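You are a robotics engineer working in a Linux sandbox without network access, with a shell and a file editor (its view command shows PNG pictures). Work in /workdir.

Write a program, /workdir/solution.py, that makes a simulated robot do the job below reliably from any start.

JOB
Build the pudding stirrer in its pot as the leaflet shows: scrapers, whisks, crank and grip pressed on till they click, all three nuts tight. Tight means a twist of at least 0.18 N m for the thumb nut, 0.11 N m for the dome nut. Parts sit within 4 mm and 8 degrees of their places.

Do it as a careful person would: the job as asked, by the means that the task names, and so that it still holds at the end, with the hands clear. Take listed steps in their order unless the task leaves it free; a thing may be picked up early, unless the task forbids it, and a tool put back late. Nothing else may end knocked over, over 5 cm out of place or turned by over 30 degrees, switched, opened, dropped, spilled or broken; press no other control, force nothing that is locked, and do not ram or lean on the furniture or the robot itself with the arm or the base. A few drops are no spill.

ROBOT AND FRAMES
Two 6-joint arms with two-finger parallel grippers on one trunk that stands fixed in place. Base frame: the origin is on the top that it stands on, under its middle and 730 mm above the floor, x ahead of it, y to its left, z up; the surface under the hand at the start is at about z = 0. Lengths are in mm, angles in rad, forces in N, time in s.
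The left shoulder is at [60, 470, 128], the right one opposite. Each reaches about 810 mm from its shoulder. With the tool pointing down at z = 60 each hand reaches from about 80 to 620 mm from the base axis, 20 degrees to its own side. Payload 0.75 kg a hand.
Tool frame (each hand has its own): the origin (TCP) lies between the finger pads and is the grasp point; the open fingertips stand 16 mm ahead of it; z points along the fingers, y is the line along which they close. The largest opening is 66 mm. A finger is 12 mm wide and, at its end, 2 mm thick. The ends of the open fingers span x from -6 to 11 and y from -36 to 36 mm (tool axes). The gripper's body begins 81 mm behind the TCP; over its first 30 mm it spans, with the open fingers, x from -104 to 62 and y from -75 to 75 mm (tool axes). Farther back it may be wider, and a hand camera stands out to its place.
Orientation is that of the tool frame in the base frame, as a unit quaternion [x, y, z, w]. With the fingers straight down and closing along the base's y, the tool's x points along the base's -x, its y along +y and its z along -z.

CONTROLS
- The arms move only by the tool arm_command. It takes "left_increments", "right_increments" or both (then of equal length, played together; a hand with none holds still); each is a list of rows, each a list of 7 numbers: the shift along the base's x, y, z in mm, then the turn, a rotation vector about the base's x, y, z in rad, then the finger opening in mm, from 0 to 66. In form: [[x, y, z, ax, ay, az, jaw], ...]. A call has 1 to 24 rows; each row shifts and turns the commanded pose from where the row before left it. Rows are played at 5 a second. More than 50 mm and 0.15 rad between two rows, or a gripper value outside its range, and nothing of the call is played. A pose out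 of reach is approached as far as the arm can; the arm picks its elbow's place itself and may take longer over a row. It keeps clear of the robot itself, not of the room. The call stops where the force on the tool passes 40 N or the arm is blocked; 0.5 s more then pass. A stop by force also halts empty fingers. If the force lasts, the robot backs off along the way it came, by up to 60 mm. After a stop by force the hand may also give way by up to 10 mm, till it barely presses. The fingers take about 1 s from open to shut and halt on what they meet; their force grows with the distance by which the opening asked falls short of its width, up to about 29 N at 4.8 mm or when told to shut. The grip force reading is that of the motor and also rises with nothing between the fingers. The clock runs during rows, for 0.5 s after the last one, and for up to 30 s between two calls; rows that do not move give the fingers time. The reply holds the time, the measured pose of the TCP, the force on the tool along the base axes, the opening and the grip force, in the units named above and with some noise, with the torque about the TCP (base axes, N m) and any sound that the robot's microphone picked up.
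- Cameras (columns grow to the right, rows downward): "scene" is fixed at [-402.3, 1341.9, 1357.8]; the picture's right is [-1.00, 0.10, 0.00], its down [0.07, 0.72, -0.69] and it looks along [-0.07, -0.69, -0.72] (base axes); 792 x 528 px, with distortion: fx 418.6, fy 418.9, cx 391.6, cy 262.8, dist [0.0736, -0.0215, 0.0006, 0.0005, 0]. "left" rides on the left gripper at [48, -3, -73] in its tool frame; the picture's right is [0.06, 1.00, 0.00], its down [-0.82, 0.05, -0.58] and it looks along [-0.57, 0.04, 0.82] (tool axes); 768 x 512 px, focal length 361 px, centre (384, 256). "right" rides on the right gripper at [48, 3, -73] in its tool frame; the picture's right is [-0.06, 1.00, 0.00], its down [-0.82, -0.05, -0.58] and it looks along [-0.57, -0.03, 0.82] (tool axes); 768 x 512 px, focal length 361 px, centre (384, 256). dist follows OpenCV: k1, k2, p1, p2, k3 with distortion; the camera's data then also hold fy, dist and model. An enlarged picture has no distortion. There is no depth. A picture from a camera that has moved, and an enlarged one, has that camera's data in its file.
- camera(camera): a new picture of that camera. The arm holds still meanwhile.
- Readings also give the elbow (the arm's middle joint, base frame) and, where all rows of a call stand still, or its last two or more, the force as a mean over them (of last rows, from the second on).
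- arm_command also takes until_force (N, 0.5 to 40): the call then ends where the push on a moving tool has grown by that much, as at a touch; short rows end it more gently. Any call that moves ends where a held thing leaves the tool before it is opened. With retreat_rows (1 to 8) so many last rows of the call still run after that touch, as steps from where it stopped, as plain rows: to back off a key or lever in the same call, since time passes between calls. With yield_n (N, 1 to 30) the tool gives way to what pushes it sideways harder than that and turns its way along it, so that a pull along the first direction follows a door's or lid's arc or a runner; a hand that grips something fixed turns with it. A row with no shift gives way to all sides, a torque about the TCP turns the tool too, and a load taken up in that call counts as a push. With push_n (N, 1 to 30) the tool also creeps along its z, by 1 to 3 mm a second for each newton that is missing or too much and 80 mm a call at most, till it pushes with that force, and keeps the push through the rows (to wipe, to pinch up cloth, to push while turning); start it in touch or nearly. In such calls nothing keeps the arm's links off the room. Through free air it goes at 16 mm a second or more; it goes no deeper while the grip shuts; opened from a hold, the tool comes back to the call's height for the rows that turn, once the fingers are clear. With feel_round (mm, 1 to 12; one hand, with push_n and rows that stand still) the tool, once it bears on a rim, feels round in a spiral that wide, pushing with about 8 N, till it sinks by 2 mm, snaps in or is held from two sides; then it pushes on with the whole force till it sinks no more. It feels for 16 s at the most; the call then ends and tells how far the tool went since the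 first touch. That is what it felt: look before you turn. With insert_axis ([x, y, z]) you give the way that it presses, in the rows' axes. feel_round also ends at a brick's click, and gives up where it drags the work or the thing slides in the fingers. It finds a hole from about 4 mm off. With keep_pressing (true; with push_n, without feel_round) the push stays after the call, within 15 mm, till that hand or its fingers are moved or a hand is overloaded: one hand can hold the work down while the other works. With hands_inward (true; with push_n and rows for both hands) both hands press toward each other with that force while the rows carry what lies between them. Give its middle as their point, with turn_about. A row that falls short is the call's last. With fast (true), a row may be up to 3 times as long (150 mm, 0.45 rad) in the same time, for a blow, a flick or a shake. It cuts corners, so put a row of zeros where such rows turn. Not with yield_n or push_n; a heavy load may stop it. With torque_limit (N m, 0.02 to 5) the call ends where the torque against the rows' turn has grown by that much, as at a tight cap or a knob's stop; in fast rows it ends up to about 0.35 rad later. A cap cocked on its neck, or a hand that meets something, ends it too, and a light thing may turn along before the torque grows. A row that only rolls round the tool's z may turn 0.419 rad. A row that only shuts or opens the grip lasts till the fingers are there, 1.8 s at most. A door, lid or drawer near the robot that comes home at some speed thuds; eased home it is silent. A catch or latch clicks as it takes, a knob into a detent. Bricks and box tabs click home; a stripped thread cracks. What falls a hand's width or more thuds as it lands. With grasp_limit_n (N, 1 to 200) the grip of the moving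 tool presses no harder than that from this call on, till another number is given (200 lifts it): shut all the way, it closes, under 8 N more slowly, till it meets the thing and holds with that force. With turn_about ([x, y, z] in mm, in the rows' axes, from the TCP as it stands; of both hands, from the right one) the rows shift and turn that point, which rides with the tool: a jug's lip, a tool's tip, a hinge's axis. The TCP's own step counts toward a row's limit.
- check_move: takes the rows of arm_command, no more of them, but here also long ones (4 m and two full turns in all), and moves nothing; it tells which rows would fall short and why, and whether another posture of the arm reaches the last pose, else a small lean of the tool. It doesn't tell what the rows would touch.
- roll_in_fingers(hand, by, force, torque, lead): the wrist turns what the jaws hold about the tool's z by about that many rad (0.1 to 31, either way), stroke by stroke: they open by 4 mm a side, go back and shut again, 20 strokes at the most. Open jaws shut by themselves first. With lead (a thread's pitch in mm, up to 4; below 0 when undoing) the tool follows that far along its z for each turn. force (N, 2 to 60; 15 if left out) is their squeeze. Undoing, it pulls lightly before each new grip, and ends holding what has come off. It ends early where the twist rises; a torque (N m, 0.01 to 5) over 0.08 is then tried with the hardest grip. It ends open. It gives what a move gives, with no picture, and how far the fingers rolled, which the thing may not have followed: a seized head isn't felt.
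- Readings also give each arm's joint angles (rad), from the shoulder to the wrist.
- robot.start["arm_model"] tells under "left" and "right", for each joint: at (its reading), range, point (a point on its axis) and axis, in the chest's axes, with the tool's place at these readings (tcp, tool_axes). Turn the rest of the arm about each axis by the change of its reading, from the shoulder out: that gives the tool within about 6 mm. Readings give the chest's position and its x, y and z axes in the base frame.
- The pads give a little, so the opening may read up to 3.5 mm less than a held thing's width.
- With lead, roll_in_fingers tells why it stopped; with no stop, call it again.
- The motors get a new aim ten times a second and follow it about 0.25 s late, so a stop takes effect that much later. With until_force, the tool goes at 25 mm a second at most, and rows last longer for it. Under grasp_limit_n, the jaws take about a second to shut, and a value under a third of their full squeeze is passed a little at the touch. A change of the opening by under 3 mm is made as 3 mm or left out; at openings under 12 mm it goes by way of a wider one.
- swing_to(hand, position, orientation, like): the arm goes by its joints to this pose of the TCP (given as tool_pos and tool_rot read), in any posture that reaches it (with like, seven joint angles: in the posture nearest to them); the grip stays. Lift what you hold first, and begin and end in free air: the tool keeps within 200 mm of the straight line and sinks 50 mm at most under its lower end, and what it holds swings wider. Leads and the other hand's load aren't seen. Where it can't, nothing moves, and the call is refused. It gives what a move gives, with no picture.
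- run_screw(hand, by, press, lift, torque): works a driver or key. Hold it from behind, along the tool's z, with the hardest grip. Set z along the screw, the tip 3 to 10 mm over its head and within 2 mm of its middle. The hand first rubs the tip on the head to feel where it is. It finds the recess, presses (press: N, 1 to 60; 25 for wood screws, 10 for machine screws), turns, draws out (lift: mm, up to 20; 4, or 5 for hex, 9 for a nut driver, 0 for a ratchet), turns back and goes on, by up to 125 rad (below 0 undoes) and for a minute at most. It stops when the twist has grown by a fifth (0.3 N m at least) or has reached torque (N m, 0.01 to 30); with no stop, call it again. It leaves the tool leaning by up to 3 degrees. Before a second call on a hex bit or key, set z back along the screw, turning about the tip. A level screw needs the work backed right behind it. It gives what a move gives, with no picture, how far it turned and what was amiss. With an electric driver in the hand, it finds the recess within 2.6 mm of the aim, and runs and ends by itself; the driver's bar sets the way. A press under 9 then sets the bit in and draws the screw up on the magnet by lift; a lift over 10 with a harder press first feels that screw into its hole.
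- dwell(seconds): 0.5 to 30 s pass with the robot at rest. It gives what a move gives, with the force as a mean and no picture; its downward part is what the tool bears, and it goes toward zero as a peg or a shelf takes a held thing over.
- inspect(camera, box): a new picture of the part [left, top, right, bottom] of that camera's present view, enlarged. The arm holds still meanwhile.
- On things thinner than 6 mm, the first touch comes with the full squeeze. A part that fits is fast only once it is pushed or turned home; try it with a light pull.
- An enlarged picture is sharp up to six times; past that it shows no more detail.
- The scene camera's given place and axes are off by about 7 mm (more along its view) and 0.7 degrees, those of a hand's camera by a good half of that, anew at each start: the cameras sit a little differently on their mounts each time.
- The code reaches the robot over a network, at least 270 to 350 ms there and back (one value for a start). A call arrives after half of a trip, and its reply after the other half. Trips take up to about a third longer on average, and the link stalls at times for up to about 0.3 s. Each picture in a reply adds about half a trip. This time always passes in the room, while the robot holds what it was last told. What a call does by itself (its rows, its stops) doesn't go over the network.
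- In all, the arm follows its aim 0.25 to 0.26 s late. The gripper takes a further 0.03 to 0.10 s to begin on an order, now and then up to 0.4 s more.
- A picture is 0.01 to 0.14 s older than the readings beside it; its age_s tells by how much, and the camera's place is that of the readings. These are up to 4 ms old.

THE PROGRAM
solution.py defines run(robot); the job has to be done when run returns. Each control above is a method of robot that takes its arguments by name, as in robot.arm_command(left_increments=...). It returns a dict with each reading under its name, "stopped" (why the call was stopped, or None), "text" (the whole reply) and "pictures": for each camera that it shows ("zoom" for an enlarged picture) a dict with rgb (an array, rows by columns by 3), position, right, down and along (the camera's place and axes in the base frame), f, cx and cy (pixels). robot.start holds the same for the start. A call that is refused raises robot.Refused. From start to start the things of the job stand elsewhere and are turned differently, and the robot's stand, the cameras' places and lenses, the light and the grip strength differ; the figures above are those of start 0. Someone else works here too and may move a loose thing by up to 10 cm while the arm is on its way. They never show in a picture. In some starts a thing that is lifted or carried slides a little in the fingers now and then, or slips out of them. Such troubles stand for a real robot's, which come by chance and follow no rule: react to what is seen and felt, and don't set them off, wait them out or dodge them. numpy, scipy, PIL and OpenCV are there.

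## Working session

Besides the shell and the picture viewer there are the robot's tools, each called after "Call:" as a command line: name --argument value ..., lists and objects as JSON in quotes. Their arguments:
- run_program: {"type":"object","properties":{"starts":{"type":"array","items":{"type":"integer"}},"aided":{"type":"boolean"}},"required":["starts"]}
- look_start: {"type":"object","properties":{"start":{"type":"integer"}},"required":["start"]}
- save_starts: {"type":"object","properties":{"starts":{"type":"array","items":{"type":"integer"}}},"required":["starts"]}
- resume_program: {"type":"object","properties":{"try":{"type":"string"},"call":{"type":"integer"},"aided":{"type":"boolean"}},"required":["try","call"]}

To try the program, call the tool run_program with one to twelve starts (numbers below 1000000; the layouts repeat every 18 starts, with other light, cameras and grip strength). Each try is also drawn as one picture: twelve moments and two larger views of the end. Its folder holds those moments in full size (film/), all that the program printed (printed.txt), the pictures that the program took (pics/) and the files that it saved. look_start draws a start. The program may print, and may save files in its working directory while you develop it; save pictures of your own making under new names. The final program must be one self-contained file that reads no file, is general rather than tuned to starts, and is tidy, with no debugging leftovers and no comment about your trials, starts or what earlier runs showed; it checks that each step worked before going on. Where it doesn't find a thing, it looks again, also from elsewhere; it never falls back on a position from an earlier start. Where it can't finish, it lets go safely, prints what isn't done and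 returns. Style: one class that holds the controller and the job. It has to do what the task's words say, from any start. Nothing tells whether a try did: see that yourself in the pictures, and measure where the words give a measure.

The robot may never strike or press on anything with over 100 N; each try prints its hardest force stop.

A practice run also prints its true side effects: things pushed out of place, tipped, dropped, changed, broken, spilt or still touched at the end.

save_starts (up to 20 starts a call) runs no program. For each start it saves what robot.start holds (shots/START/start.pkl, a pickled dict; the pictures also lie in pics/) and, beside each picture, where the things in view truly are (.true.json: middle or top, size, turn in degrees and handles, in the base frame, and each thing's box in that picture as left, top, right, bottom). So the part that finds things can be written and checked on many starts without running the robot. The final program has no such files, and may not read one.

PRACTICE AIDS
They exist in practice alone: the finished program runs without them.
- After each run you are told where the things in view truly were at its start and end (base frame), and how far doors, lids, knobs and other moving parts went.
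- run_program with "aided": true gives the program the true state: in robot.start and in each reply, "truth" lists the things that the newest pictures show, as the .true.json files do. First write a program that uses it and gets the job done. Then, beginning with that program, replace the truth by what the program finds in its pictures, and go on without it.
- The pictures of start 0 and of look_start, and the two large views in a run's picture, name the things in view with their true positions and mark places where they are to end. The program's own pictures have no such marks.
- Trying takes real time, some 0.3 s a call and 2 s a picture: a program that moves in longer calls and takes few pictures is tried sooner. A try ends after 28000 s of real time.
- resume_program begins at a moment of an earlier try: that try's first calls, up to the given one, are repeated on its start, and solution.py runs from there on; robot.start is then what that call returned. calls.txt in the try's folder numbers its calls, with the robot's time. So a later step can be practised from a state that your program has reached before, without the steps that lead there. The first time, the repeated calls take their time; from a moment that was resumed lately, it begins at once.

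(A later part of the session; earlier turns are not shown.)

```bash
cd /workdir && wc -l src/* && cat build.py && cat dev/full.py
```

```text
   183 src/00_geometry.py
   159 src/10_calibration.py
   110 src/20_shapes.py
   172 src/25_parts.py
    99 src/30_fitting.py
   288 src/35_finding.py
   267 src/50_controller.py
   136 src/55_travel.py
   101 src/60_measuring.py
   112 src/62_finding.py
   256 src/65_handling.py
   290 src/70_assembly.py
   158 src/90_job.py
  2331 total
"""usage: build.py [dev script ...] [ck=runs/NNN_startS/ck_name.pkl] -> solution.py (src/*.py, then dev scripts appended)"""
import glob,sys,base64,zlib,re,os
s=''.join(open(f).read() for f in sorted(glob.glob('/workdir/src/*.py')))
open('/workdir/dev/sol.py','w').write(s)
if len(sys.argv)>1:
    s+='\n\n'+open('/workdir/dev/devlog.py').read(); blob=None; n0=0
    for f in sys.argv[1:]:
        if f.startswith('ck='):
            f=f[3:]; blob=base64.b64encode(zlib.compress(open(f,'rb').read())).decode()
            name=os.path.basename(f)[3:-4]
            n0=int(re.findall(r'CHECKPOINT %s call (\d+)'%re.escape(name),open(os.path.dirname(f)+'/out.txt').read())[-1]); print('resume',os.path.dirname(f),'call',n0)
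        else: s+='\n\n'+open(f).read()
    s+=f'\nBLOB={blob!r}\nN0={n0}\n'
compile(s,'solution.py','exec')
open('/workdir/solution.py','w').write(s)
def run(robot):
    run_steps(start(robot))
```

```bash
cd /workdir && cat src/70_assembly.py src/90_job.py
```

```text
    # ------------------------------------------------------------ putting parts on

    def way_down(self, hand):
        """Straight down, in the axes in which the robot takes its orders."""
        arm = self.arms[hand]
        motion = np.linalg.solve(jacobian(arm.side, arm.joints + arm.offset), np.r_[-Z @ arm.base[:3, :3], 0, 0, 0])
        return unit(jacobian(arm.side, arm.joints)[:3] @ motion)

    def feel_home(self, hand, seat, force):
        """Feel round for the hole, then push; tells how far over its seat the part is then.

        Where the feeling runs out of time, it leaves the command far from the tool, so that is set anew.
        """
        if self.order(hand, [np.zeros(6)] * 6, push_n=force, feel_round=3.0, insert_axis=self.way_down(hand).tolist()):
            arm = self.arms[hand]
            here = (np.array(self.reply[hand + name]).tolist() for name in ("_tool_pos", "_tool_rot", "_joint angles"))
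            self.take_readings(self.robot.swing_to(hand=hand, **dict(zip(("position", "orientation", "like"), here))))
            arm.lead, arm.axis = np.zeros(6), read_tool(arm, arm.joints)[:3, 2]
        return self.gap(hand, seat)

    def push(self, hand):
        """Bear straight down on what the hand touches, harder and harder till it clicks, and ease off again."""
        arm, count = self.arms[hand], 0
        bend = -jacobian(arm.side, arm.joints + arm.offset)[2] / JOINT_STIFFNESS
        row = 2.5 * jacobian(arm.side, arm.joints) @ bend
        while not self.clicked and arm.force[2] < 31 and count < 24:
            self.order(hand, [row] * 2)
            count += 2
        self.order(hand, [-2 * row] * (count // 2))

    def hover(self, hand, job, seat):
        """Carry the held part to just over where it meets its seat, and measure it there."""
        arm = self.arms[hand]
        sizes, above = KINDS[arm.held.kind], seat @ shift(z=KINDS[arm.held.kind].entry + 4)
        self.arrive(hand, job.guide, shift(z=sizes.clear) @ seat @ inverse(arm.hold))
        self.measure_held(hand)
        if sizes.clear > sizes.entry + 20:
            self.move(hand, shift(z=12) @ above @ inverse(arm.hold), step=8)
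        for _ in range(3):
            self.settle(hand, above @ inverse(arm.hold), arm.hold[:3, 3], across=0.6, tries=8)
            if self.measure_held(hand, known=True) < 0.8:
                break

    def slide_on(self, hand, job, seat, loose=2.5):
        """Let the held part down onto its seat; where it catches, feel for the way in."""
        self.hover(hand, job, seat)
        self.slide_down(hand, seat, loose)

    def slide_down(self, hand, seat, loose):
        if self.lower(hand, seat) > loose and self.feel_home(hand, seat, 8) > loose + 1:
            raise Trouble(f"the {self.arms[hand].held.kind} does not go down onto its seat")

    def stand_in_pot(self, hand, job, seat):
        """Let the held paddle down into the pot, and centre it once more just over the bottom."""
        self.hover(hand, job, seat)
        self.lower(hand, shift(z=18) @ seat, 0.0)
        self.measure_held(hand, known=True)
        hold = self.arms[hand].hold
        self.settle(hand, shift(z=4) @ seat @ inverse(hold), hold[:3, 3], across=0.6)
        self.lower(hand, seat)

    def clip_on(self, hand, job, seat):
        """Push the held part onto its peg, where it should click."""
        arm = self.arms[hand]
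        entered = KINDS[arm.held.kind].entry - 8
        self.hover(hand, job, seat)
        if self.lower(hand, seat) > entered:
            self.feel_home(hand, seat, 25)
        if not self.clicked:
            if self.gap(hand, seat) > entered or norm((self.tool(hand) @ arm.hold - seat)[:2, 3]) > 5:
                raise Trouble(f"the {arm.held.kind} has missed its peg")
            self.push(hand)

    def thread_on(self, hand, job, seat):
        """Set the held nut on the start of its thread."""
        self.slide_on(hand, job, seat, KINDS[self.arms[hand].held.kind].entry - 2.5)

    def centre_shaft(self, hand, job, seat):
        """Put the held bush over the shaft where that stands, and draw it to the hole in the bridge."""
        over_shaft = shift(*(apply(self.the("paddle").place, (0, 0, 120)) - seat[:3, 3])[:2]) @ seat
        self.hover(hand, job, over_shaft)
        self.slide_down(hand, shift(z=22) @ over_shaft, 2.5)
        if self.gap(hand, seat) > 12:
            self.settle(hand, shift(z=15) @ seat @ inverse(self.arms[hand].hold), tries=2)
        self.slide_down(hand, seat, 2.5)

    def lay_on_rim(self, hand, job, seat):
        """Lay the held lid on the pot. Let go of on the bridge's edge, it would tip in, so it is looked at first."""
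        self.hover(hand, job, seat)
        if 2.5 < self.lower(hand, seat) < 8:
            self.feel_home(hand, seat, 8)
        self.measure_held(hand, known=True)
        if not self.sits_right(self.arms[hand].held, seat, 4.5):
            raise Trouble("the lid does not go down onto the rim")

    def sits_right(self, part, seat, loose):
        """Whether a part is on a seat, or at most so far over it, by the poses last measured."""
        off = inverse(seat) @ part.place
        twist = abs(heading(off[:3, 0])) if KINDS[part.kind].symmetry else 0.0
        return (norm(off[:2, 3]) < 3.6 and -1 - loose < off[2, 3] < loose and twist < 0.12
                and angle_between(off[:3, 2], Z) < (0.07 if loose < 4 else 0.2))

    def check_seat(self, part, job, seat):
        """See that a part sits on its seat; where it seems not to, its base may have been moved along with it."""
        aim, found = job.base.place @ seat, self.measure(part)
        if found and norm((part.place - aim)[:2, 3]) < 1.5 and self.sits_right(part, aim, job.loose):
            return
        self.locate(job.guide)
        before, aim = aim, job.base.place @ seat
        if not found:
            part.place = shift(*(aim - before)[:2, 3]) @ part.place
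        if not found or not self.sits_right(part, aim, job.loose):
            self.locate(part)
            if not self.sits_right(part, aim, job.loose):
                raise Trouble(f"the {part.kind} does not sit right")

    def put_on(self, part, job):
        """Fetch a part, put it on a seat and see that it sits there."""
        self.locate(job.guide)
        hand, seat = self.fetch(part, job)
        self.clicked = False
        job.method(hand, job, job.base.place @ seat)
        self.let_go(hand)
        if self.clicked:
            part.place = job.base.place @ seat
        else:
            self.check_seat(part, job, seat)
        part.base, part.seat = job.base, seat
        self.put(part, part.place)

    def press_home(self, part):
        """Press a part down with the fingertips till it clicks, unless it has done so."""
        if self.clicked:
            return
        self.locate(part)
        height, opening = (HUB, 15.0) if part.kind == "crank" else (BODIES[part.kind].high[2], 2.0)
        top = apply(part.place, (0, 0, height))
        hand, tool = self.easiest_of([tool_pose(top, yaw, lean) @ pose(-TIP) for yaw in YAWS for lean in (0, 0.15)],
                                     opening, self.obstacles(part))
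        self.park(OTHER[hand])
        self.arms[hand].jaw = opening
        self.arrive(hand, part, tool @ shift(z=-45))
        self.move(hand, shift(z=16) @ tool, step=12)
        self.settle(hand, shift(z=4) @ tool, TIP, across=0.7, tries=8)
        self.move(hand, shift(z=-3) @ tool, step=2, until_force=6)
        self.push(hand)
        self.let_go(hand, 0)
        if not self.clicked:
            raise Trouble(f"the {part.kind} has not clicked")

    # ------------------------------------------------------------ nuts

    def twist(self, hand):
        """The torque that the wrist turns a nut on with, its own friction included."""
        return -self.arms[hand].axis @ self.reply[hand + "_ft_torque"]

    def roll(self, hand, angle, step=0.14, sink=0.0, **options):
        """Turn the wrist alone, clockwise from above, while the hand sinks; tells whether nothing stopped it."""
        count = int(abs(angle) / step) + 1
        row = np.r_[sink * self.way_down(hand), angle * self.arms[hand].axis] / count
        return self.order(hand, [row] * count, **options)

    def wind(self, hand, wound):
        """Turn the free wrist to an angle. A wobble on the way shows how far the commanded axis was mistaken."""
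        arm = self.arms[hand]
        angle = arm.side * arm.joints[5] - wound
        for part in [angle / 2] * 2 if abs(angle) > 4 else [angle]:
            before, rolled = read_tool(arm, arm.joints)[:3, 2], turn(part * arm.axis)[:3, :3]
            self.roll(hand, part, 0.35, fast=True)
            if abs(part) > 1.5:
                wobble = read_tool(arm, arm.joints)[:3, 2] - before
                arm.axis = unit(arm.axis + rolled @ np.linalg.lstsq(rolled - np.eye(3), wobble, rcond=0.1)[0])

    def regrip(self, hand, nut, wound, aside=0.0):
        """Open the fingers round a nut, wind the wrist back, see where the nut is and take it."""
        arm, body = self.arms[hand], BODIES[nut.kind]
        self.set_jaw(hand, KINDS[nut.kind].width + 14)
        if (self.tool(hand) - nut.place)[2, 3] < TIP[2] + 2:
            self.move(hand, shift(z=4) @ self.tool(hand))
        self.wind(hand, wound)
        view = self.close_up(hand, body, nut.place)
        place, score = fit_shape(body, pose(nut.place[:3, 3]), [view], self.neighbours(nut), 3.0, THREADED)
        if score < LIKELY:
            raise Trouble(f"the {nut.kind} is not where it should be")
        self.put(nut, place)
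        tool = self.tool(hand)
        upright = swing(tool[:3, 2], -Z) @ pose(rotation=tool[:3, :3])
        goal = pose(place[:3, 3]) @ upright @ shift(-aside, 0, -NUT_DEPTH)
        if norm((goal - tool)[:3, 3]) > 1.8 or norm(rotation_between(tool, goal)) > 0.025:
            self.settle(hand, goal, PAD, 0.8, 0.8, 4)
            self.slacken(hand)
        self.set_jaw(hand, 0.0)
        if abs(arm.width + PAD_GIVE - KINDS[nut.kind].width) > 4:
            raise Trouble(f"the fingers have not got hold of the {nut.kind}")

    def pull_tight(self, hand, nut, torque):
        """Turn a nut on in small steps; tells whether it has taken this torque beyond the wrist's friction."""
        self.regrip(hand, nut, 2.0, 4.0)
        twists = [0.0, 0.0]
        while (len(twists) < 32 and min(twists[-2:]) < 1.65 * torque + WRIST_FRICTION
               and self.roll(hand, 0.03, torque_limit=0.3)):
            twists.append(self.twist(hand))
        return sorted(twists)[-2] > torque + WRIST_FRICTION

    def tighten(self, nut, seat, torque, hands=HANDS):
        """Run a nut down its thread, stroke by stroke, and pull it tight.

        Till the thread has caught, the nut would rise with the hand, so that bears down a little.
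        """
        hand = min(hands, key=lambda each: norm((nut.place - self.arms[each].base)[:2, 3]))
        arm = self.arms[hand]
        tool = tool_pose(nut.place[:3, 3] + NUT_DEPTH * Z, heading((nut.place - arm.base)[:3, 3]))
        arm.jaw = KINDS[nut.kind].width + 14
        self.travel(hand, shift(z=40) @ tool, alone=False)
        self.move(hand, shift(z=25) @ tool, step=12)
        self.slacken(hand)
        self.wind(hand, -2.7)
        for stroke in range(24):
            self.regrip(hand, nut, 2.7)
            gap, height = (nut.place - nut.base.place @ seat)[2, 3], self.tool(hand)[2, 3]
            if stroke == 0 and gap > 4:
                self.roll(hand, 0.0, sink=2.0)
            stopped = not self.roll(hand, 5.4, 0.14 if gap > 2.5 else 0.06, 0.9, torque_limit=0.1)
            risen = self.tool(hand)[2, 3] - height
            if risen > 1.2 and gap > 4:
                self.move(hand, shift(z=-risen - 1) @ self.tool(hand), step=1, until_force=8)
                self.slacken(hand)
            if gap < 2.5 and (stopped or gap < 0) and self.pull_tight(hand, nut, torque):
                return self.let_go(hand, 14)
        raise Trouble(f"the {nut.kind} does not get tight")

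    def tighten_thumb_nut(self, nut):
        self.locate(nut.base)
        self.locate(nut)
        for hand in HANDS:
            if norm((nut.place - self.arms[hand].base)[:2, 3]) > norm((nut.place - self.arms[OTHER[hand]].base)[:2, 3]):
                self.park(hand)
        self.tighten(nut, shift(z=RIM + 12), 0.18)

    def tighten_dome_nut(self, nut):
        """The shaft would turn with the nut, so one hand holds the crank's pin meanwhile."""
        crank, options = nut.base, []
        self.locate(crank)
        self.locate(nut)
        pin, over_nut = apply(crank.place, (CRANK_PIN, 0, 25)), tool_pose(nut.place[:3, 3] + (NUT_DEPTH - 7) * Z, 0)
        for hand, yaw, lean in product(HANDS, YAWS, (1.0, 1.2, 1.4)):
            tool = tool_pose(pin, yaw, lean) @ pose(-PAD)
            turning = tool_pose(over_nut[:3, 3], heading((over_nut - self.arms[OTHER[hand]].base)[:3, 3]))
            options.append((self.effort(hand, tool, tool @ shift(z=-45))
                            + self.effort(OTHER[hand], turning, shift(z=40) @ turning), hand, tool))
        best = self.easiest(options, 26, self.obstacles(crank) + self.supports + [(ROLLING_HAND, over_nut)])
        if best is None:
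            raise Trouble("no hand can hold the crank")
        _, hand, tool = best
        self.park(OTHER[hand])
        self.arms[hand].jaw = 26
        self.arrive(hand, crank, tool @ shift(z=-45))
        self.close_in(hand, tool)
        if not 4 < self.arms[hand].width < 10:
            raise Trouble("the fingers have not got hold of the crank's pin")
        self.tighten(nut, shift(z=HUB), 0.11, [OTHER[hand]])
        self.let_go(hand, 18)
        self.park(hand)

    def square_crank(self, pot, crank, grip):
        """Turn the crank by its grip till it lies along the bridge."""
        for _ in range(6):
            self.locate(pot)
            self.locate(crank)
            error = wrap(heading(pot.place[:3, 0]) - heading(crank.place[:3, 0]))
            if abs(error) < 0.05:
                return
            error = np.clip(error + 0.01 * np.sign(error), -0.7, 0.7)
            hand, tool = self.easiest_of([grip.place @ grasp for pitch in PITCHES[:3] for grasp in holds("grip", "top", pitch)],
                                         45, self.obstacles(grip, crank))
            arc = [about(crank.place[:3, 3], turn(share * error * Z)) for share in np.arange(1, 7) / 6]
            self.park(OTHER[hand])
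            self.arms[hand].jaw = 45
            self.arrive(hand, crank, tool @ shift(z=-45))
            self.close_in(hand, tool)
            tool = self.tool(hand)
            self.move(hand, *[motion @ tool for motion in arc], step=4, rest=2)
            for _ in range(3):
                if norm((arc[-1] @ tool - self.tool(hand))[:2, 3]) > 1:
                    self.move(hand, arc[-1] @ tool, step=2, rest=2)
            before, after = (heading(apply(each, PAD) - crank.place[:3, 3]) for each in (tool, self.tool(hand)))
            self.put(crank, crank.place @ turn((after - before) * Z))
            self.let_go(hand, 16)
        raise Trouble("the crank does not lie along the bridge")

    # ------------------------------------------------------------ the pot

    def pot_track(self, pot, goal):
        """The room that the pot takes on its way to a goal; there, its handles also bar what is under them."""
        way = goal - pot.place[:3, 3]
        return [(POT_ROOM if share < 1 else POT_SHADOW, pose(share * way) @ pot.place) for share in np.linspace(0, 1, 6)]

    def in_the_way(self, pot, goal):
        """The loose parts that the pot would touch on its way to a goal, or leave no room to take."""
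        track = self.pot_track(pot, goal)
        return [part for part in self.parts if part is not pot and part.kind not in ("paddle", "bridge") and (
            clearance(BULKS[part.kind], part.place, track, 10) < 10
            or clearance(BULKS[part.kind], part.place, track[-1:], 32) < 32)]

    def plan_pot(self, pot):
        """The spot to draw the pot to, so that both hands can work over it."""
        found = []
        for x, y in product(range(175, 311, 15), range(-70, 71, 10)):
            cost = -x / 80
            for hand, arm in self.arms.items():
                yaw = heading((x, y) - arm.base[:2, 3])
                cost += self.effort(hand, tool_pose((x, y, 195), yaw))
                cost += min(self.effort(hand, tool_pose((x, y - TANG * arm.side, 135), yaw)), 4) * (hand == "right") / 2
            found.append((cost, np.array([x, y, pot.place[2, 3]])))
        best = (np.inf, None)
        for cost, goal in sorted(found, key=lambda item: item[0]):
            if cost < best[0] and all(clearance(POT_ROOM, place, self.grounds[1:] + self.fixtures, 8) >= 8
                                      for _, place in self.pot_track(pot, goal)):
                best = min(best, (cost + 1.2 * len(self.in_the_way(pot, goal)), goal), key=lambda item: item[0])
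        if best[1] is None:
            raise Trouble("there is no spot for the pot within reach of both hands")
        return best[1]

    def clear_track(self, pot, goal):
        for part in self.in_the_way(pot, goal):
            hand = self.holder(part) or self.pick(part)
            self.set_down(hand, hand, self.pot_track(pot, goal))

    def drag(self, hand, goal):
        """Draw what the hand holds over the table. The soft arm trails, so it is led on in parts and then eased."""
        self.move(hand, goal, step=6)
        led = np.zeros(2)
        for _ in range(4):
            behind = (goal - self.tool(hand))[:2, 3]
            if norm(behind) > 6:
                self.move(hand, shift(*0.5 * behind) @ self.tool(hand), step=4)
                led += 0.5 * behind
        self.move(hand, shift(*-0.8 * (led + (goal - self.tool(hand))[:2, 3])) @ self.tool(hand), step=6)

    def draw_pot(self, pot, goal):
        """Pinch the pot's wall and slide it over the table to a goal."""
        for near in (14, 16, 22, 30):
            self.locate(pot)
            way = (goal - pot.place[:3, 3]) * (1, 1, 0)
            if norm(way) < near:
                return
            self.clear_track(pot, goal)
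            options, ahead = [], heading(way) if norm(way) > 40 else np.pi
            for hand, (extra, along), end, lean in product(HANDS, ((0, ahead), (3, ahead + np.pi)), ENDS, PITCHES):
                tool = tool_pose(pot.place[:3, 3] + 83 * level(along) + 67 * Z, along + end * np.pi / 2, lean) @ pose(-PAD)
                options.append((extra + self.effort(hand, tool, tool @ shift(z=-45), pose(way) @ tool), hand, tool))
            best = self.easiest(options, 30, self.obstacles(pot))
            if best is None:
                raise Trouble("no hand can draw the pot")
            _, hand, tool = best
            self.park(OTHER[hand])
            self.arms[hand].jaw = 30
            self.arrive(hand, pot, tool @ shift(z=-45))
            self.close_in(hand, tool)
            start = self.tool(hand)
            self.drag(hand, pose(way) @ tool)
            self.put(pot, shift(*(self.tool(hand) - start)[:2, 3]) @ pot.place)
            self.let_go(hand, 26)
        raise Trouble("the pot does not follow the hand")

    # ------------------------------------------------------------ the job

    def the(self, kind):
        return next(part for part in self.parts if part.kind == kind)

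    def insist(self, step, *arguments):
        """Do a step; after trouble, draw back and do it again."""
        for attempt in range(ATTEMPTS):
            self.mishaps = min(attempt, 3)
            try:
                return step(*arguments)
            except (Trouble, self.robot.Refused) as trouble:
                self.note(trouble)
                self.draw_back(keep=attempt % 2 == 0)
        raise Trouble("it went wrong too often")

    def install(self, part, job):
        """Put a part on its seat, unless it is there already, and make it fast."""
        if not part.base:
            self.put_on(part, job)
        if job.fasten:
            job.fasten(part)
        part.done = True

    def fit(self, kind, base, seats, method, fasten=None, guide=None, loose=2.0):
        """Fit a part of some kind to a free one of the seats on a base.

        The guide shows where that is; loose is how far over its seat the part may rest till it is made fast.
        """
        middle = BODIES[kind].middle
        taken = [apply(part.seat, middle) for part in self.parts if part.kind == kind and part.done]
        seats = [seat for seat in seats if all(norm(apply(seat, middle) - spot) > 25 for spot in taken)]
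        part = max((part for part in self.parts if part.kind == kind and not part.done), key=lambda each: each.place[2, 3])
        job = SimpleNamespace(base=base, seats=seats, method=method, fasten=fasten, guide=guide or base, loose=loose)
        self.insist(self.install, part, job)

    def steps(self):
        """The steps of the job in the leaflet's order, each with its name."""
        pot, paddle, bridge, crank, grip = map(self.the, ("pot", "paddle", "bridge", "crank", "grip"))
        tangs = turned("scraper", [shift(TANG * end, 0, 5) for end in ENDS])
        pins = turned("whisk", [shift(0, PIN * end, 5) for end in ENDS])
        studs = turned("thumb nut", [shift(STUD * end, 0, RIM + 12) for end in ENDS])
        halves = [turn(angle * Z) @ shift(0, 1, 74.5) for angle in (0, np.pi)]
        yield "pot", lambda: self.insist(self.draw_pot, pot, self.plan_pot(pot))
        yield "paddle", lambda: self.fit("paddle", pot, [shift(z=4.5)], self.stand_in_pot, loose=3.0)
        for _ in ENDS:
            yield "scraper", lambda: self.fit("scraper", paddle, tangs, self.clip_on, self.press_home, loose=14.0)
        for _ in ENDS:
            yield "whisk", lambda: self.fit("whisk", paddle, pins, self.clip_on, self.press_home, loose=11.0)
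        yield "bridge", lambda: self.fit("bridge", pot, turned("bridge", [shift(z=RIM)]), self.slide_on)
        yield "bush", lambda: (self.insist(self.locate, paddle),
                               self.fit("bush", bridge, turned("bush", [shift(z=1)]), self.centre_shaft, guide=pot))
        for _ in ENDS:
            yield "thumb nut", lambda: self.fit("thumb nut", pot, studs, self.thread_on, self.tighten_thumb_nut, loose=10.0)
        yield "lid", lambda: (self.insist(self.locate, pot), self.insist(self.locate, paddle),
                              self.fit("lid", pot, halves, self.lay_on_rim))
        yield "lid", lambda: self.fit("lid", pot, halves, self.lay_on_rim)
        yield "crank", lambda: self.fit("crank", paddle, [shift(z=97.2)], lambda *at: self.slide_on(*at, 4.5),
                                        self.press_home, pot, 5.0)
        yield "dome nut", lambda: self.fit("dome nut", crank, turned("dome nut", [shift(z=HUB)]), self.thread_on,
                                           self.tighten_dome_nut, loose=12.0)
        yield "grip", lambda: self.fit("grip", crank, turned("grip", [shift(CRANK_PIN, 0, 7.8)]), self.clip_on,
                                       self.press_home, loose=16.0)
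        yield "crank's turn", lambda: self.insist(self.square_crank, pot, crank, grip)

    def build(self):
        """Do the whole job. Where a step cannot be finished, let go and tell what is left."""
        left = [("everything", None)]
        try:
            self.survey(self.calibrate())
            left = list(self.steps())
            while left:
                left[0][1]()
                self.note(f"{left.pop(0)[0]}: done")
        except (Trouble, self.robot.Refused) as trouble:
            self.note(trouble)
        self.draw_back(keep=False)
        self.note("not done: " + ", ".join(name for name, _ in left) if left else "the stirrer is built")


def run(robot):
    StirrerBuilder(robot).build()
```

```bash
cd /workdir && cat src/50_controller.py
```

```text
# ---------------------------------------------------------------- the controller and the job

ATTEMPTS = 8


class Trouble(Exception):
    """A step did not work out."""


@dataclass(eq=False)
class Part:
    """A part as it was last seen; once it is put on, it has a base and a seat on that."""
    kind: str
    place: np.ndarray
    base: object = None
    seat: np.ndarray = None
    done: bool = False


class StirrerBuilder:
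    """Drives the robot and builds the stirrer."""

    def __init__(self, robot):
        self.robot = robot
        self.arms = {}
        for hand, side in zip(HANDS, (1, -1)):
            shoulder = pose(np.add(robot.start["arm_model"][hand]["point"][1], robot.start["chest position"]))
            self.arms[hand] = SimpleNamespace(side=side, shoulder=shoulder, base=shoulder, offset=np.zeros(6),
                                              bias=np.zeros(6), lead=np.zeros(6), axis=-Z, jaw=OPEN, held=None,
                                              parked=False)
        self.parts, self.grounds, self.fixtures, self.stands, self.failed_grasps = [], [], [], [], []
        self.random, self.clicked, self.mishaps = np.random.default_rng(0), False, 0
        self.take_readings(robot.start)
        for hand, arm in self.arms.items():
            arm.given_mount = inverse(read_tool(arm, arm.joints)) @ self.camera_pose(robot.start["pictures"][hand])
            arm.mount = arm.given_mount

    def note(self, text):
        print(f"{self.reply['clock']:6.0f} s  {text}")

    # ------------------------------------------------------------ readings and pictures

    def take_readings(self, reply):
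        """Keep a reply; the coarse joint angles are sharpened with the finer tool position."""
        self.reply = reply
        self.clicked |= any(line.startswith("heard") and ("snap" in line or "click" in line)
                            for line in reply["text"].splitlines())
        for hand, arm in self.arms.items():
            joints = np.delete(reply[hand + "_joint angles"], 2)
            tool = read_tool(arm, joints)
            told = pose(reply[hand + "_tool_pos"], Rotation.from_quat(reply[hand + "_tool_rot"]).as_matrix())
            weight = np.r_[[1 / 0.1] * 3, [1 / 0.001] * 3]
            gap = np.r_[told[:3, 3] - tool[:3, 3], rotation_between(tool, told)]
            system = np.vstack([jacobian(arm.side, joints) * weight[:, None], np.eye(6) / 0.0006])
            arm.joints = joints + np.linalg.lstsq(system, np.r_[gap * weight, np.zeros(6)], rcond=None)[0]
            arm.width = reply[hand + "_width"]
            arm.force = np.array(reply[hand + "_wrist_force"], float)

    def tool(self, hand):
        return true_tool(self.arms[hand], self.arms[hand].joints)

    @staticmethod
    def camera_pose(picture):
        left, _, right = np.linalg.svd(np.c_[picture["right"], picture["down"], picture["along"]])
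        return pose(picture["position"], left @ right)

    def photograph(self, hand, box=None):
        """A picture of a hand's camera, or an enlarged part of it, with its calibrated pose."""
        if box is None:
            picture = self.robot.camera(camera=hand)["pictures"][hand]
        else:
            picture = self.robot.inspect(camera=hand, box=[int(edge) for edge in box])["pictures"]["zoom"]
        arm, told = self.arms[hand], self.camera_pose(picture)
        tool = true_tool(arm, told_joints(arm, told, arm.joints))
        return SimpleNamespace(hand=hand, rgb=picture["rgb"], f=picture["f"], told=told, read=arm.joints, tool=tool,
                               centre=np.array([picture["cx"], picture["cy"]]) - 0.5, pose=tool @ arm.mount,
                               fingers=[(fingers(round(each.width)), tool if each is arm else self.tool(name))
                                        for name, each in self.arms.items()])

    # ------------------------------------------------------------ motion

    def reaches(self, hand, *tools):
        return all(joints_for(self.arms[hand], tool) is not None for tool in tools)

    def permits(self, hand, tool):
        """Whether the robot, which keeps its hands well off its own body, would let a hand go to a pose."""
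        arm = self.arms[hand]
        goal = pose(4 * unit((arm.base - tool)[:3, 3] * (1, 1, 0))) @ read_tool(arm, self.posture(hand, tool))
        stops = [read_tool(arm, arm.joints + arm.lead), shift(z=80) @ goal, goal]
        rows = [np.r_[(end - start)[:3, 3], rotation_between(start, end), OPEN].tolist()
                for start, end in zip(stops, stops[1:])]
        return "no clear posture" not in self.robot.check_move(**{hand + "_increments": rows})["text"]

    def posture(self, hand, tool):
        joints = joints_for(self.arms[hand], tool)
        if joints is None:
            raise Trouble(f"the {hand} hand cannot reach {np.round(tool[:3, 3])}")
        return joints

    def straight_path(self, hand, goal, step, start=None):
        """Joint angles along a straight line to a tool pose, one set for each row."""
        arm, end = self.arms[hand], self.posture(hand, goal)
        start = arm.joints if start is None else start
        origin = true_tool(arm, start)[:3, 3]
        count = int(np.ceil(max(norm(goal[:3, 3] - origin) / step, np.abs(end - start).max() / 0.12, 0.01)))
        path = []
        for share in np.arange(1, count + 1) / count:
            swung = start + share * (end - start)
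            between = pose(origin + share * (goal[:3, 3] - origin), true_tool(arm, swung)[:3, :3])
            joints = solve_chain(arm.side, inverse(arm.base) @ between)
            path.append(swung if joints is None else swung + wrap(joints - arm.offset - swung))
        return path

    def order(self, hand, rows, **options):
        """Send rows to an arm, keep track of the axis that they command, and notice a knock or a lost part."""
        arm = self.arms[hand]
        for first in range(0, len(rows), 24):
            batch = [[*np.array(row, float).tolist(), float(arm.jaw)] for row in rows[first:first + 24]]
            self.take_readings(self.robot.arm_command(**{hand + "_increments": batch}, **options))
            stopped, read = self.reply["stopped"] or "", read_tool(arm, arm.joints)[:3, 2]
            last = re.search(r"row (\d+)", stopped)
            for row in batch[:int(last[1]) - 1] if last else batch:
                arm.axis = apply(turn(row[3:6]), arm.axis)
            if "measured one" in stopped or angle_between(arm.axis, read) > 0.08:
                arm.axis = read
            if stopped:
                arm.lead = np.zeros(6)
            if arm.held and (arm.width < 3 or "left the tool" in stopped):
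                part, arm.held = arm.held, None
                part.place = self.tool(hand) @ arm.hold
                part.place = shift(z=-afloat(part.kind, part.place, self.supports)) @ part.place
                raise Trouble(f"the {part.kind} has slipped out of the fingers")
            if stopped and not options:
                raise Trouble(stopped)
            if stopped:
                return False
        return True

    def play(self, hand, path, rest=0, relax=False, **options):
        """Run a joint path. Each joint's command leads by its friction band, so that it follows at once."""
        arm = self.arms[hand]
        lead, run, arm.parked = arm.lead, np.zeros(6), False
        last, command, rows = arm.joints, read_tool(arm, arm.joints + lead), []
        aims = []
        for joints in path:
            run = np.where(run * (joints - last) >= 0, run, 0) + joints - last
            lead = np.where(np.abs(run) > 0.0012, np.sign(run) * FRICTION_BAND, lead)
            aims.append(joints + lead)
            last = joints
        if relax:
            lead = lead * PITCH_JOINTS
            aims.append(last + lead)
        for aim in (read_tool(arm, joints) for joints in aims):
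            row = np.r_[aim[:3, 3] - command[:3, 3], rotation_between(command, aim)]
            pieces = int(max(norm(row[:3]) / 49.5, norm(row[3:]) / 0.148)) + 1
            rows += [row / pieces] * pieces
            command = aim
        if self.order(hand, rows + [np.zeros(6)] * rest, **options):
            slack = np.clip(lead + last - arm.joints, -FRICTION_BAND, FRICTION_BAND)
            arm.lead = np.where(np.abs(run) > 0.006, lead, slack)

    def move(self, hand, *goals, step=45.0, rest=0, **options):
        """Move along straight lines through tool poses."""
        path = []
        for goal in goals:
            path += self.straight_path(hand, goal, step, path[-1] if path else None)
        self.play(hand, path, rest, **options)

    def settle(self, hand, goal, point=(0, 0, 0), across=0.35, height=1.0, tries=6):
        """Bring a point on the tool to its place; tells how far sideways it is left off.

        Every try comes down along the same short stroke, so friction does the same each time.
        Where the hand comes to bear on something, it aims a little higher.
        """
        arm, highest = self.arms[hand], goal[2, 3] + 5.5
        for attempt in range(tries):
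            end = self.posture(hand, goal)
            self.play(hand, [end - share * STROKE for share in (1, 1, 0.6, 0.25, 0)], relax=True)
            tool = self.tool(hand)
            gap, twist = apply(goal, point) - apply(tool, point), rotation_between(tool, goal)
            if norm(gap[:2]) < across and abs(gap[2]) < height and norm(twist) < 0.015 and arm.force[2] < 10:
                break
            bears = arm.force[2] > (7 if gap[2] < -0.5 else 10)
            arm.lead = arm.lead + (1 if bears else attempt / (attempt + 1)) * (end - arm.joints)
            goal = shift(z=1.5 - min(gap[2], 0)) @ goal if bears else goal
            if goal[2, 3] > highest:
                raise Trouble(f"something is in the way of the {hand} hand")
        return norm(gap[:2])

    def slacken(self, hand):
        """Take the lead off the joints, so that the hand does not creep on when it is shaken."""
        arm = self.arms[hand]
        self.order(hand, [-jacobian(arm.side, arm.joints) @ arm.lead])
        arm.lead = np.zeros(6)

    def set_jaw(self, hand, opening):
        self.arms[hand].jaw = min(opening, OPEN)
        self.order(hand, [np.zeros(6)])

    # ------------------------------------------------------------ calibration

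    def looking_at(self, hand, target, eye, roll=0.0, row=170):
        """The tool pose that puts the camera at eye and shows target in a row of the picture."""
        mount = self.arms[hand].mount
        sight = unit(mount[:3, :3] @ (0, (row - 256) / 361, 1))
        along = unit(np.subtract(target, eye))
        yaw = heading(along)
        lean = np.arccos(-along[2]) - np.arctan2(-sight[0], sight[2])
        rotation = (turn(roll * along) @ tool_pose((0, 0, 0), yaw, lean))[:3, :3]
        return pose(eye - rotation @ mount[:3, 3], rotation)

    def find_leaflet(self):
        """The leaflet's plane, from two pictures taken side by side."""
        for hand, aim in (("left", 0.0), ("right", 0.0), ("left", 250.0), ("right", -250.0)):
            side, views = self.arms[hand].side, []
            for y in (170 * side, 90 * side):
                self.move(hand, self.looking_at(hand, (620, aim, 130), np.array([270, y, 310]), row=130), rest=1)
                views.append(self.photograph(hand))
            plane = locate_print(*views)
            if plane is not None and 0.2 < -plane[2, 2] < 0.9:
                return hand, plane
            self.park(hand)
        raise Trouble("the leaflet is not to be seen")

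    def calibration_poses(self, hand, plane):
        """Reachable poses high over the table that see the leaflet with very different joint angles."""
        arm, random, found = self.arms[hand], self.random, []
        while len(found) < 150:
            eye = random.uniform((150, -60, 230), (430, 380, 420)) * (1, arm.side, 1)
            tool = self.looking_at(hand, plane[:3, 3], eye, random.uniform(-1.5, 1.5), random.uniform(90, 400))
            joints = joints_for(arm, tool)
            if (joints is not None and tool[2, 3] > 210 and tool[0, 3] < 450 and -tool[2, 2] > 0.35
                    and unit(plane[:3, 3] - eye) @ plane[:3, 2] > 0.65 and 0.5 < joints[4] < 2.0):
                found.append((joints, tool))
        chosen = [0]
        spread = np.array([joints for joints, _ in found])
        spread /= spread.std(0)
        while len(chosen) < 12:
            chosen.append(np.argmax(norm(spread[:, None] - spread[chosen]).min(1)))
        return [tool for _, tool in sorted((found[k] for k in chosen), key=lambda item: item[0][5])]

    def calibrate(self):
        """Measure the errors of the joints' readings and of the cameras' mounts."""
        self.park("right")
        for _ in range(3):
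            first, plane = self.find_leaflet()
            views = []
            for hand in (first, OTHER[first]):
                for tool in self.calibration_poses(hand, plane):
                    self.move(hand, tool, rest=2)
                    views.append(self.photograph(hand))
                self.park(hand)
                arm = self.arms[hand]
                arm.bias, arm.given_mount = fit_mount(arm, [view for view in views if view.hand == hand])
            features = [print_features(view, plane) for view in views]
            pairs = {(i, j): match_print(features[i], features[j])
                     for i, j in combinations(range(len(views)), 2) if j - i in (1, 2, 4, 7, 11, 16)}
            pairs = {key: pair for key, pair in pairs.items() if len(pair[0])}
            if len(pairs) >= 40:
                errors, misfit = fit_arms(self.arms, views, pairs, plane)
                self.note(f"calibrated on {len(pairs)} pairs of pictures to {misfit:.2f} px")
                if misfit < 1.0:
                    for hand, arm in self.arms.items():
                        vars(arm).update(vars(adjusted(arm, errors[hand])))
                    return plane
        raise Trouble("the arms could not be calibrated on the leaflet")
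```

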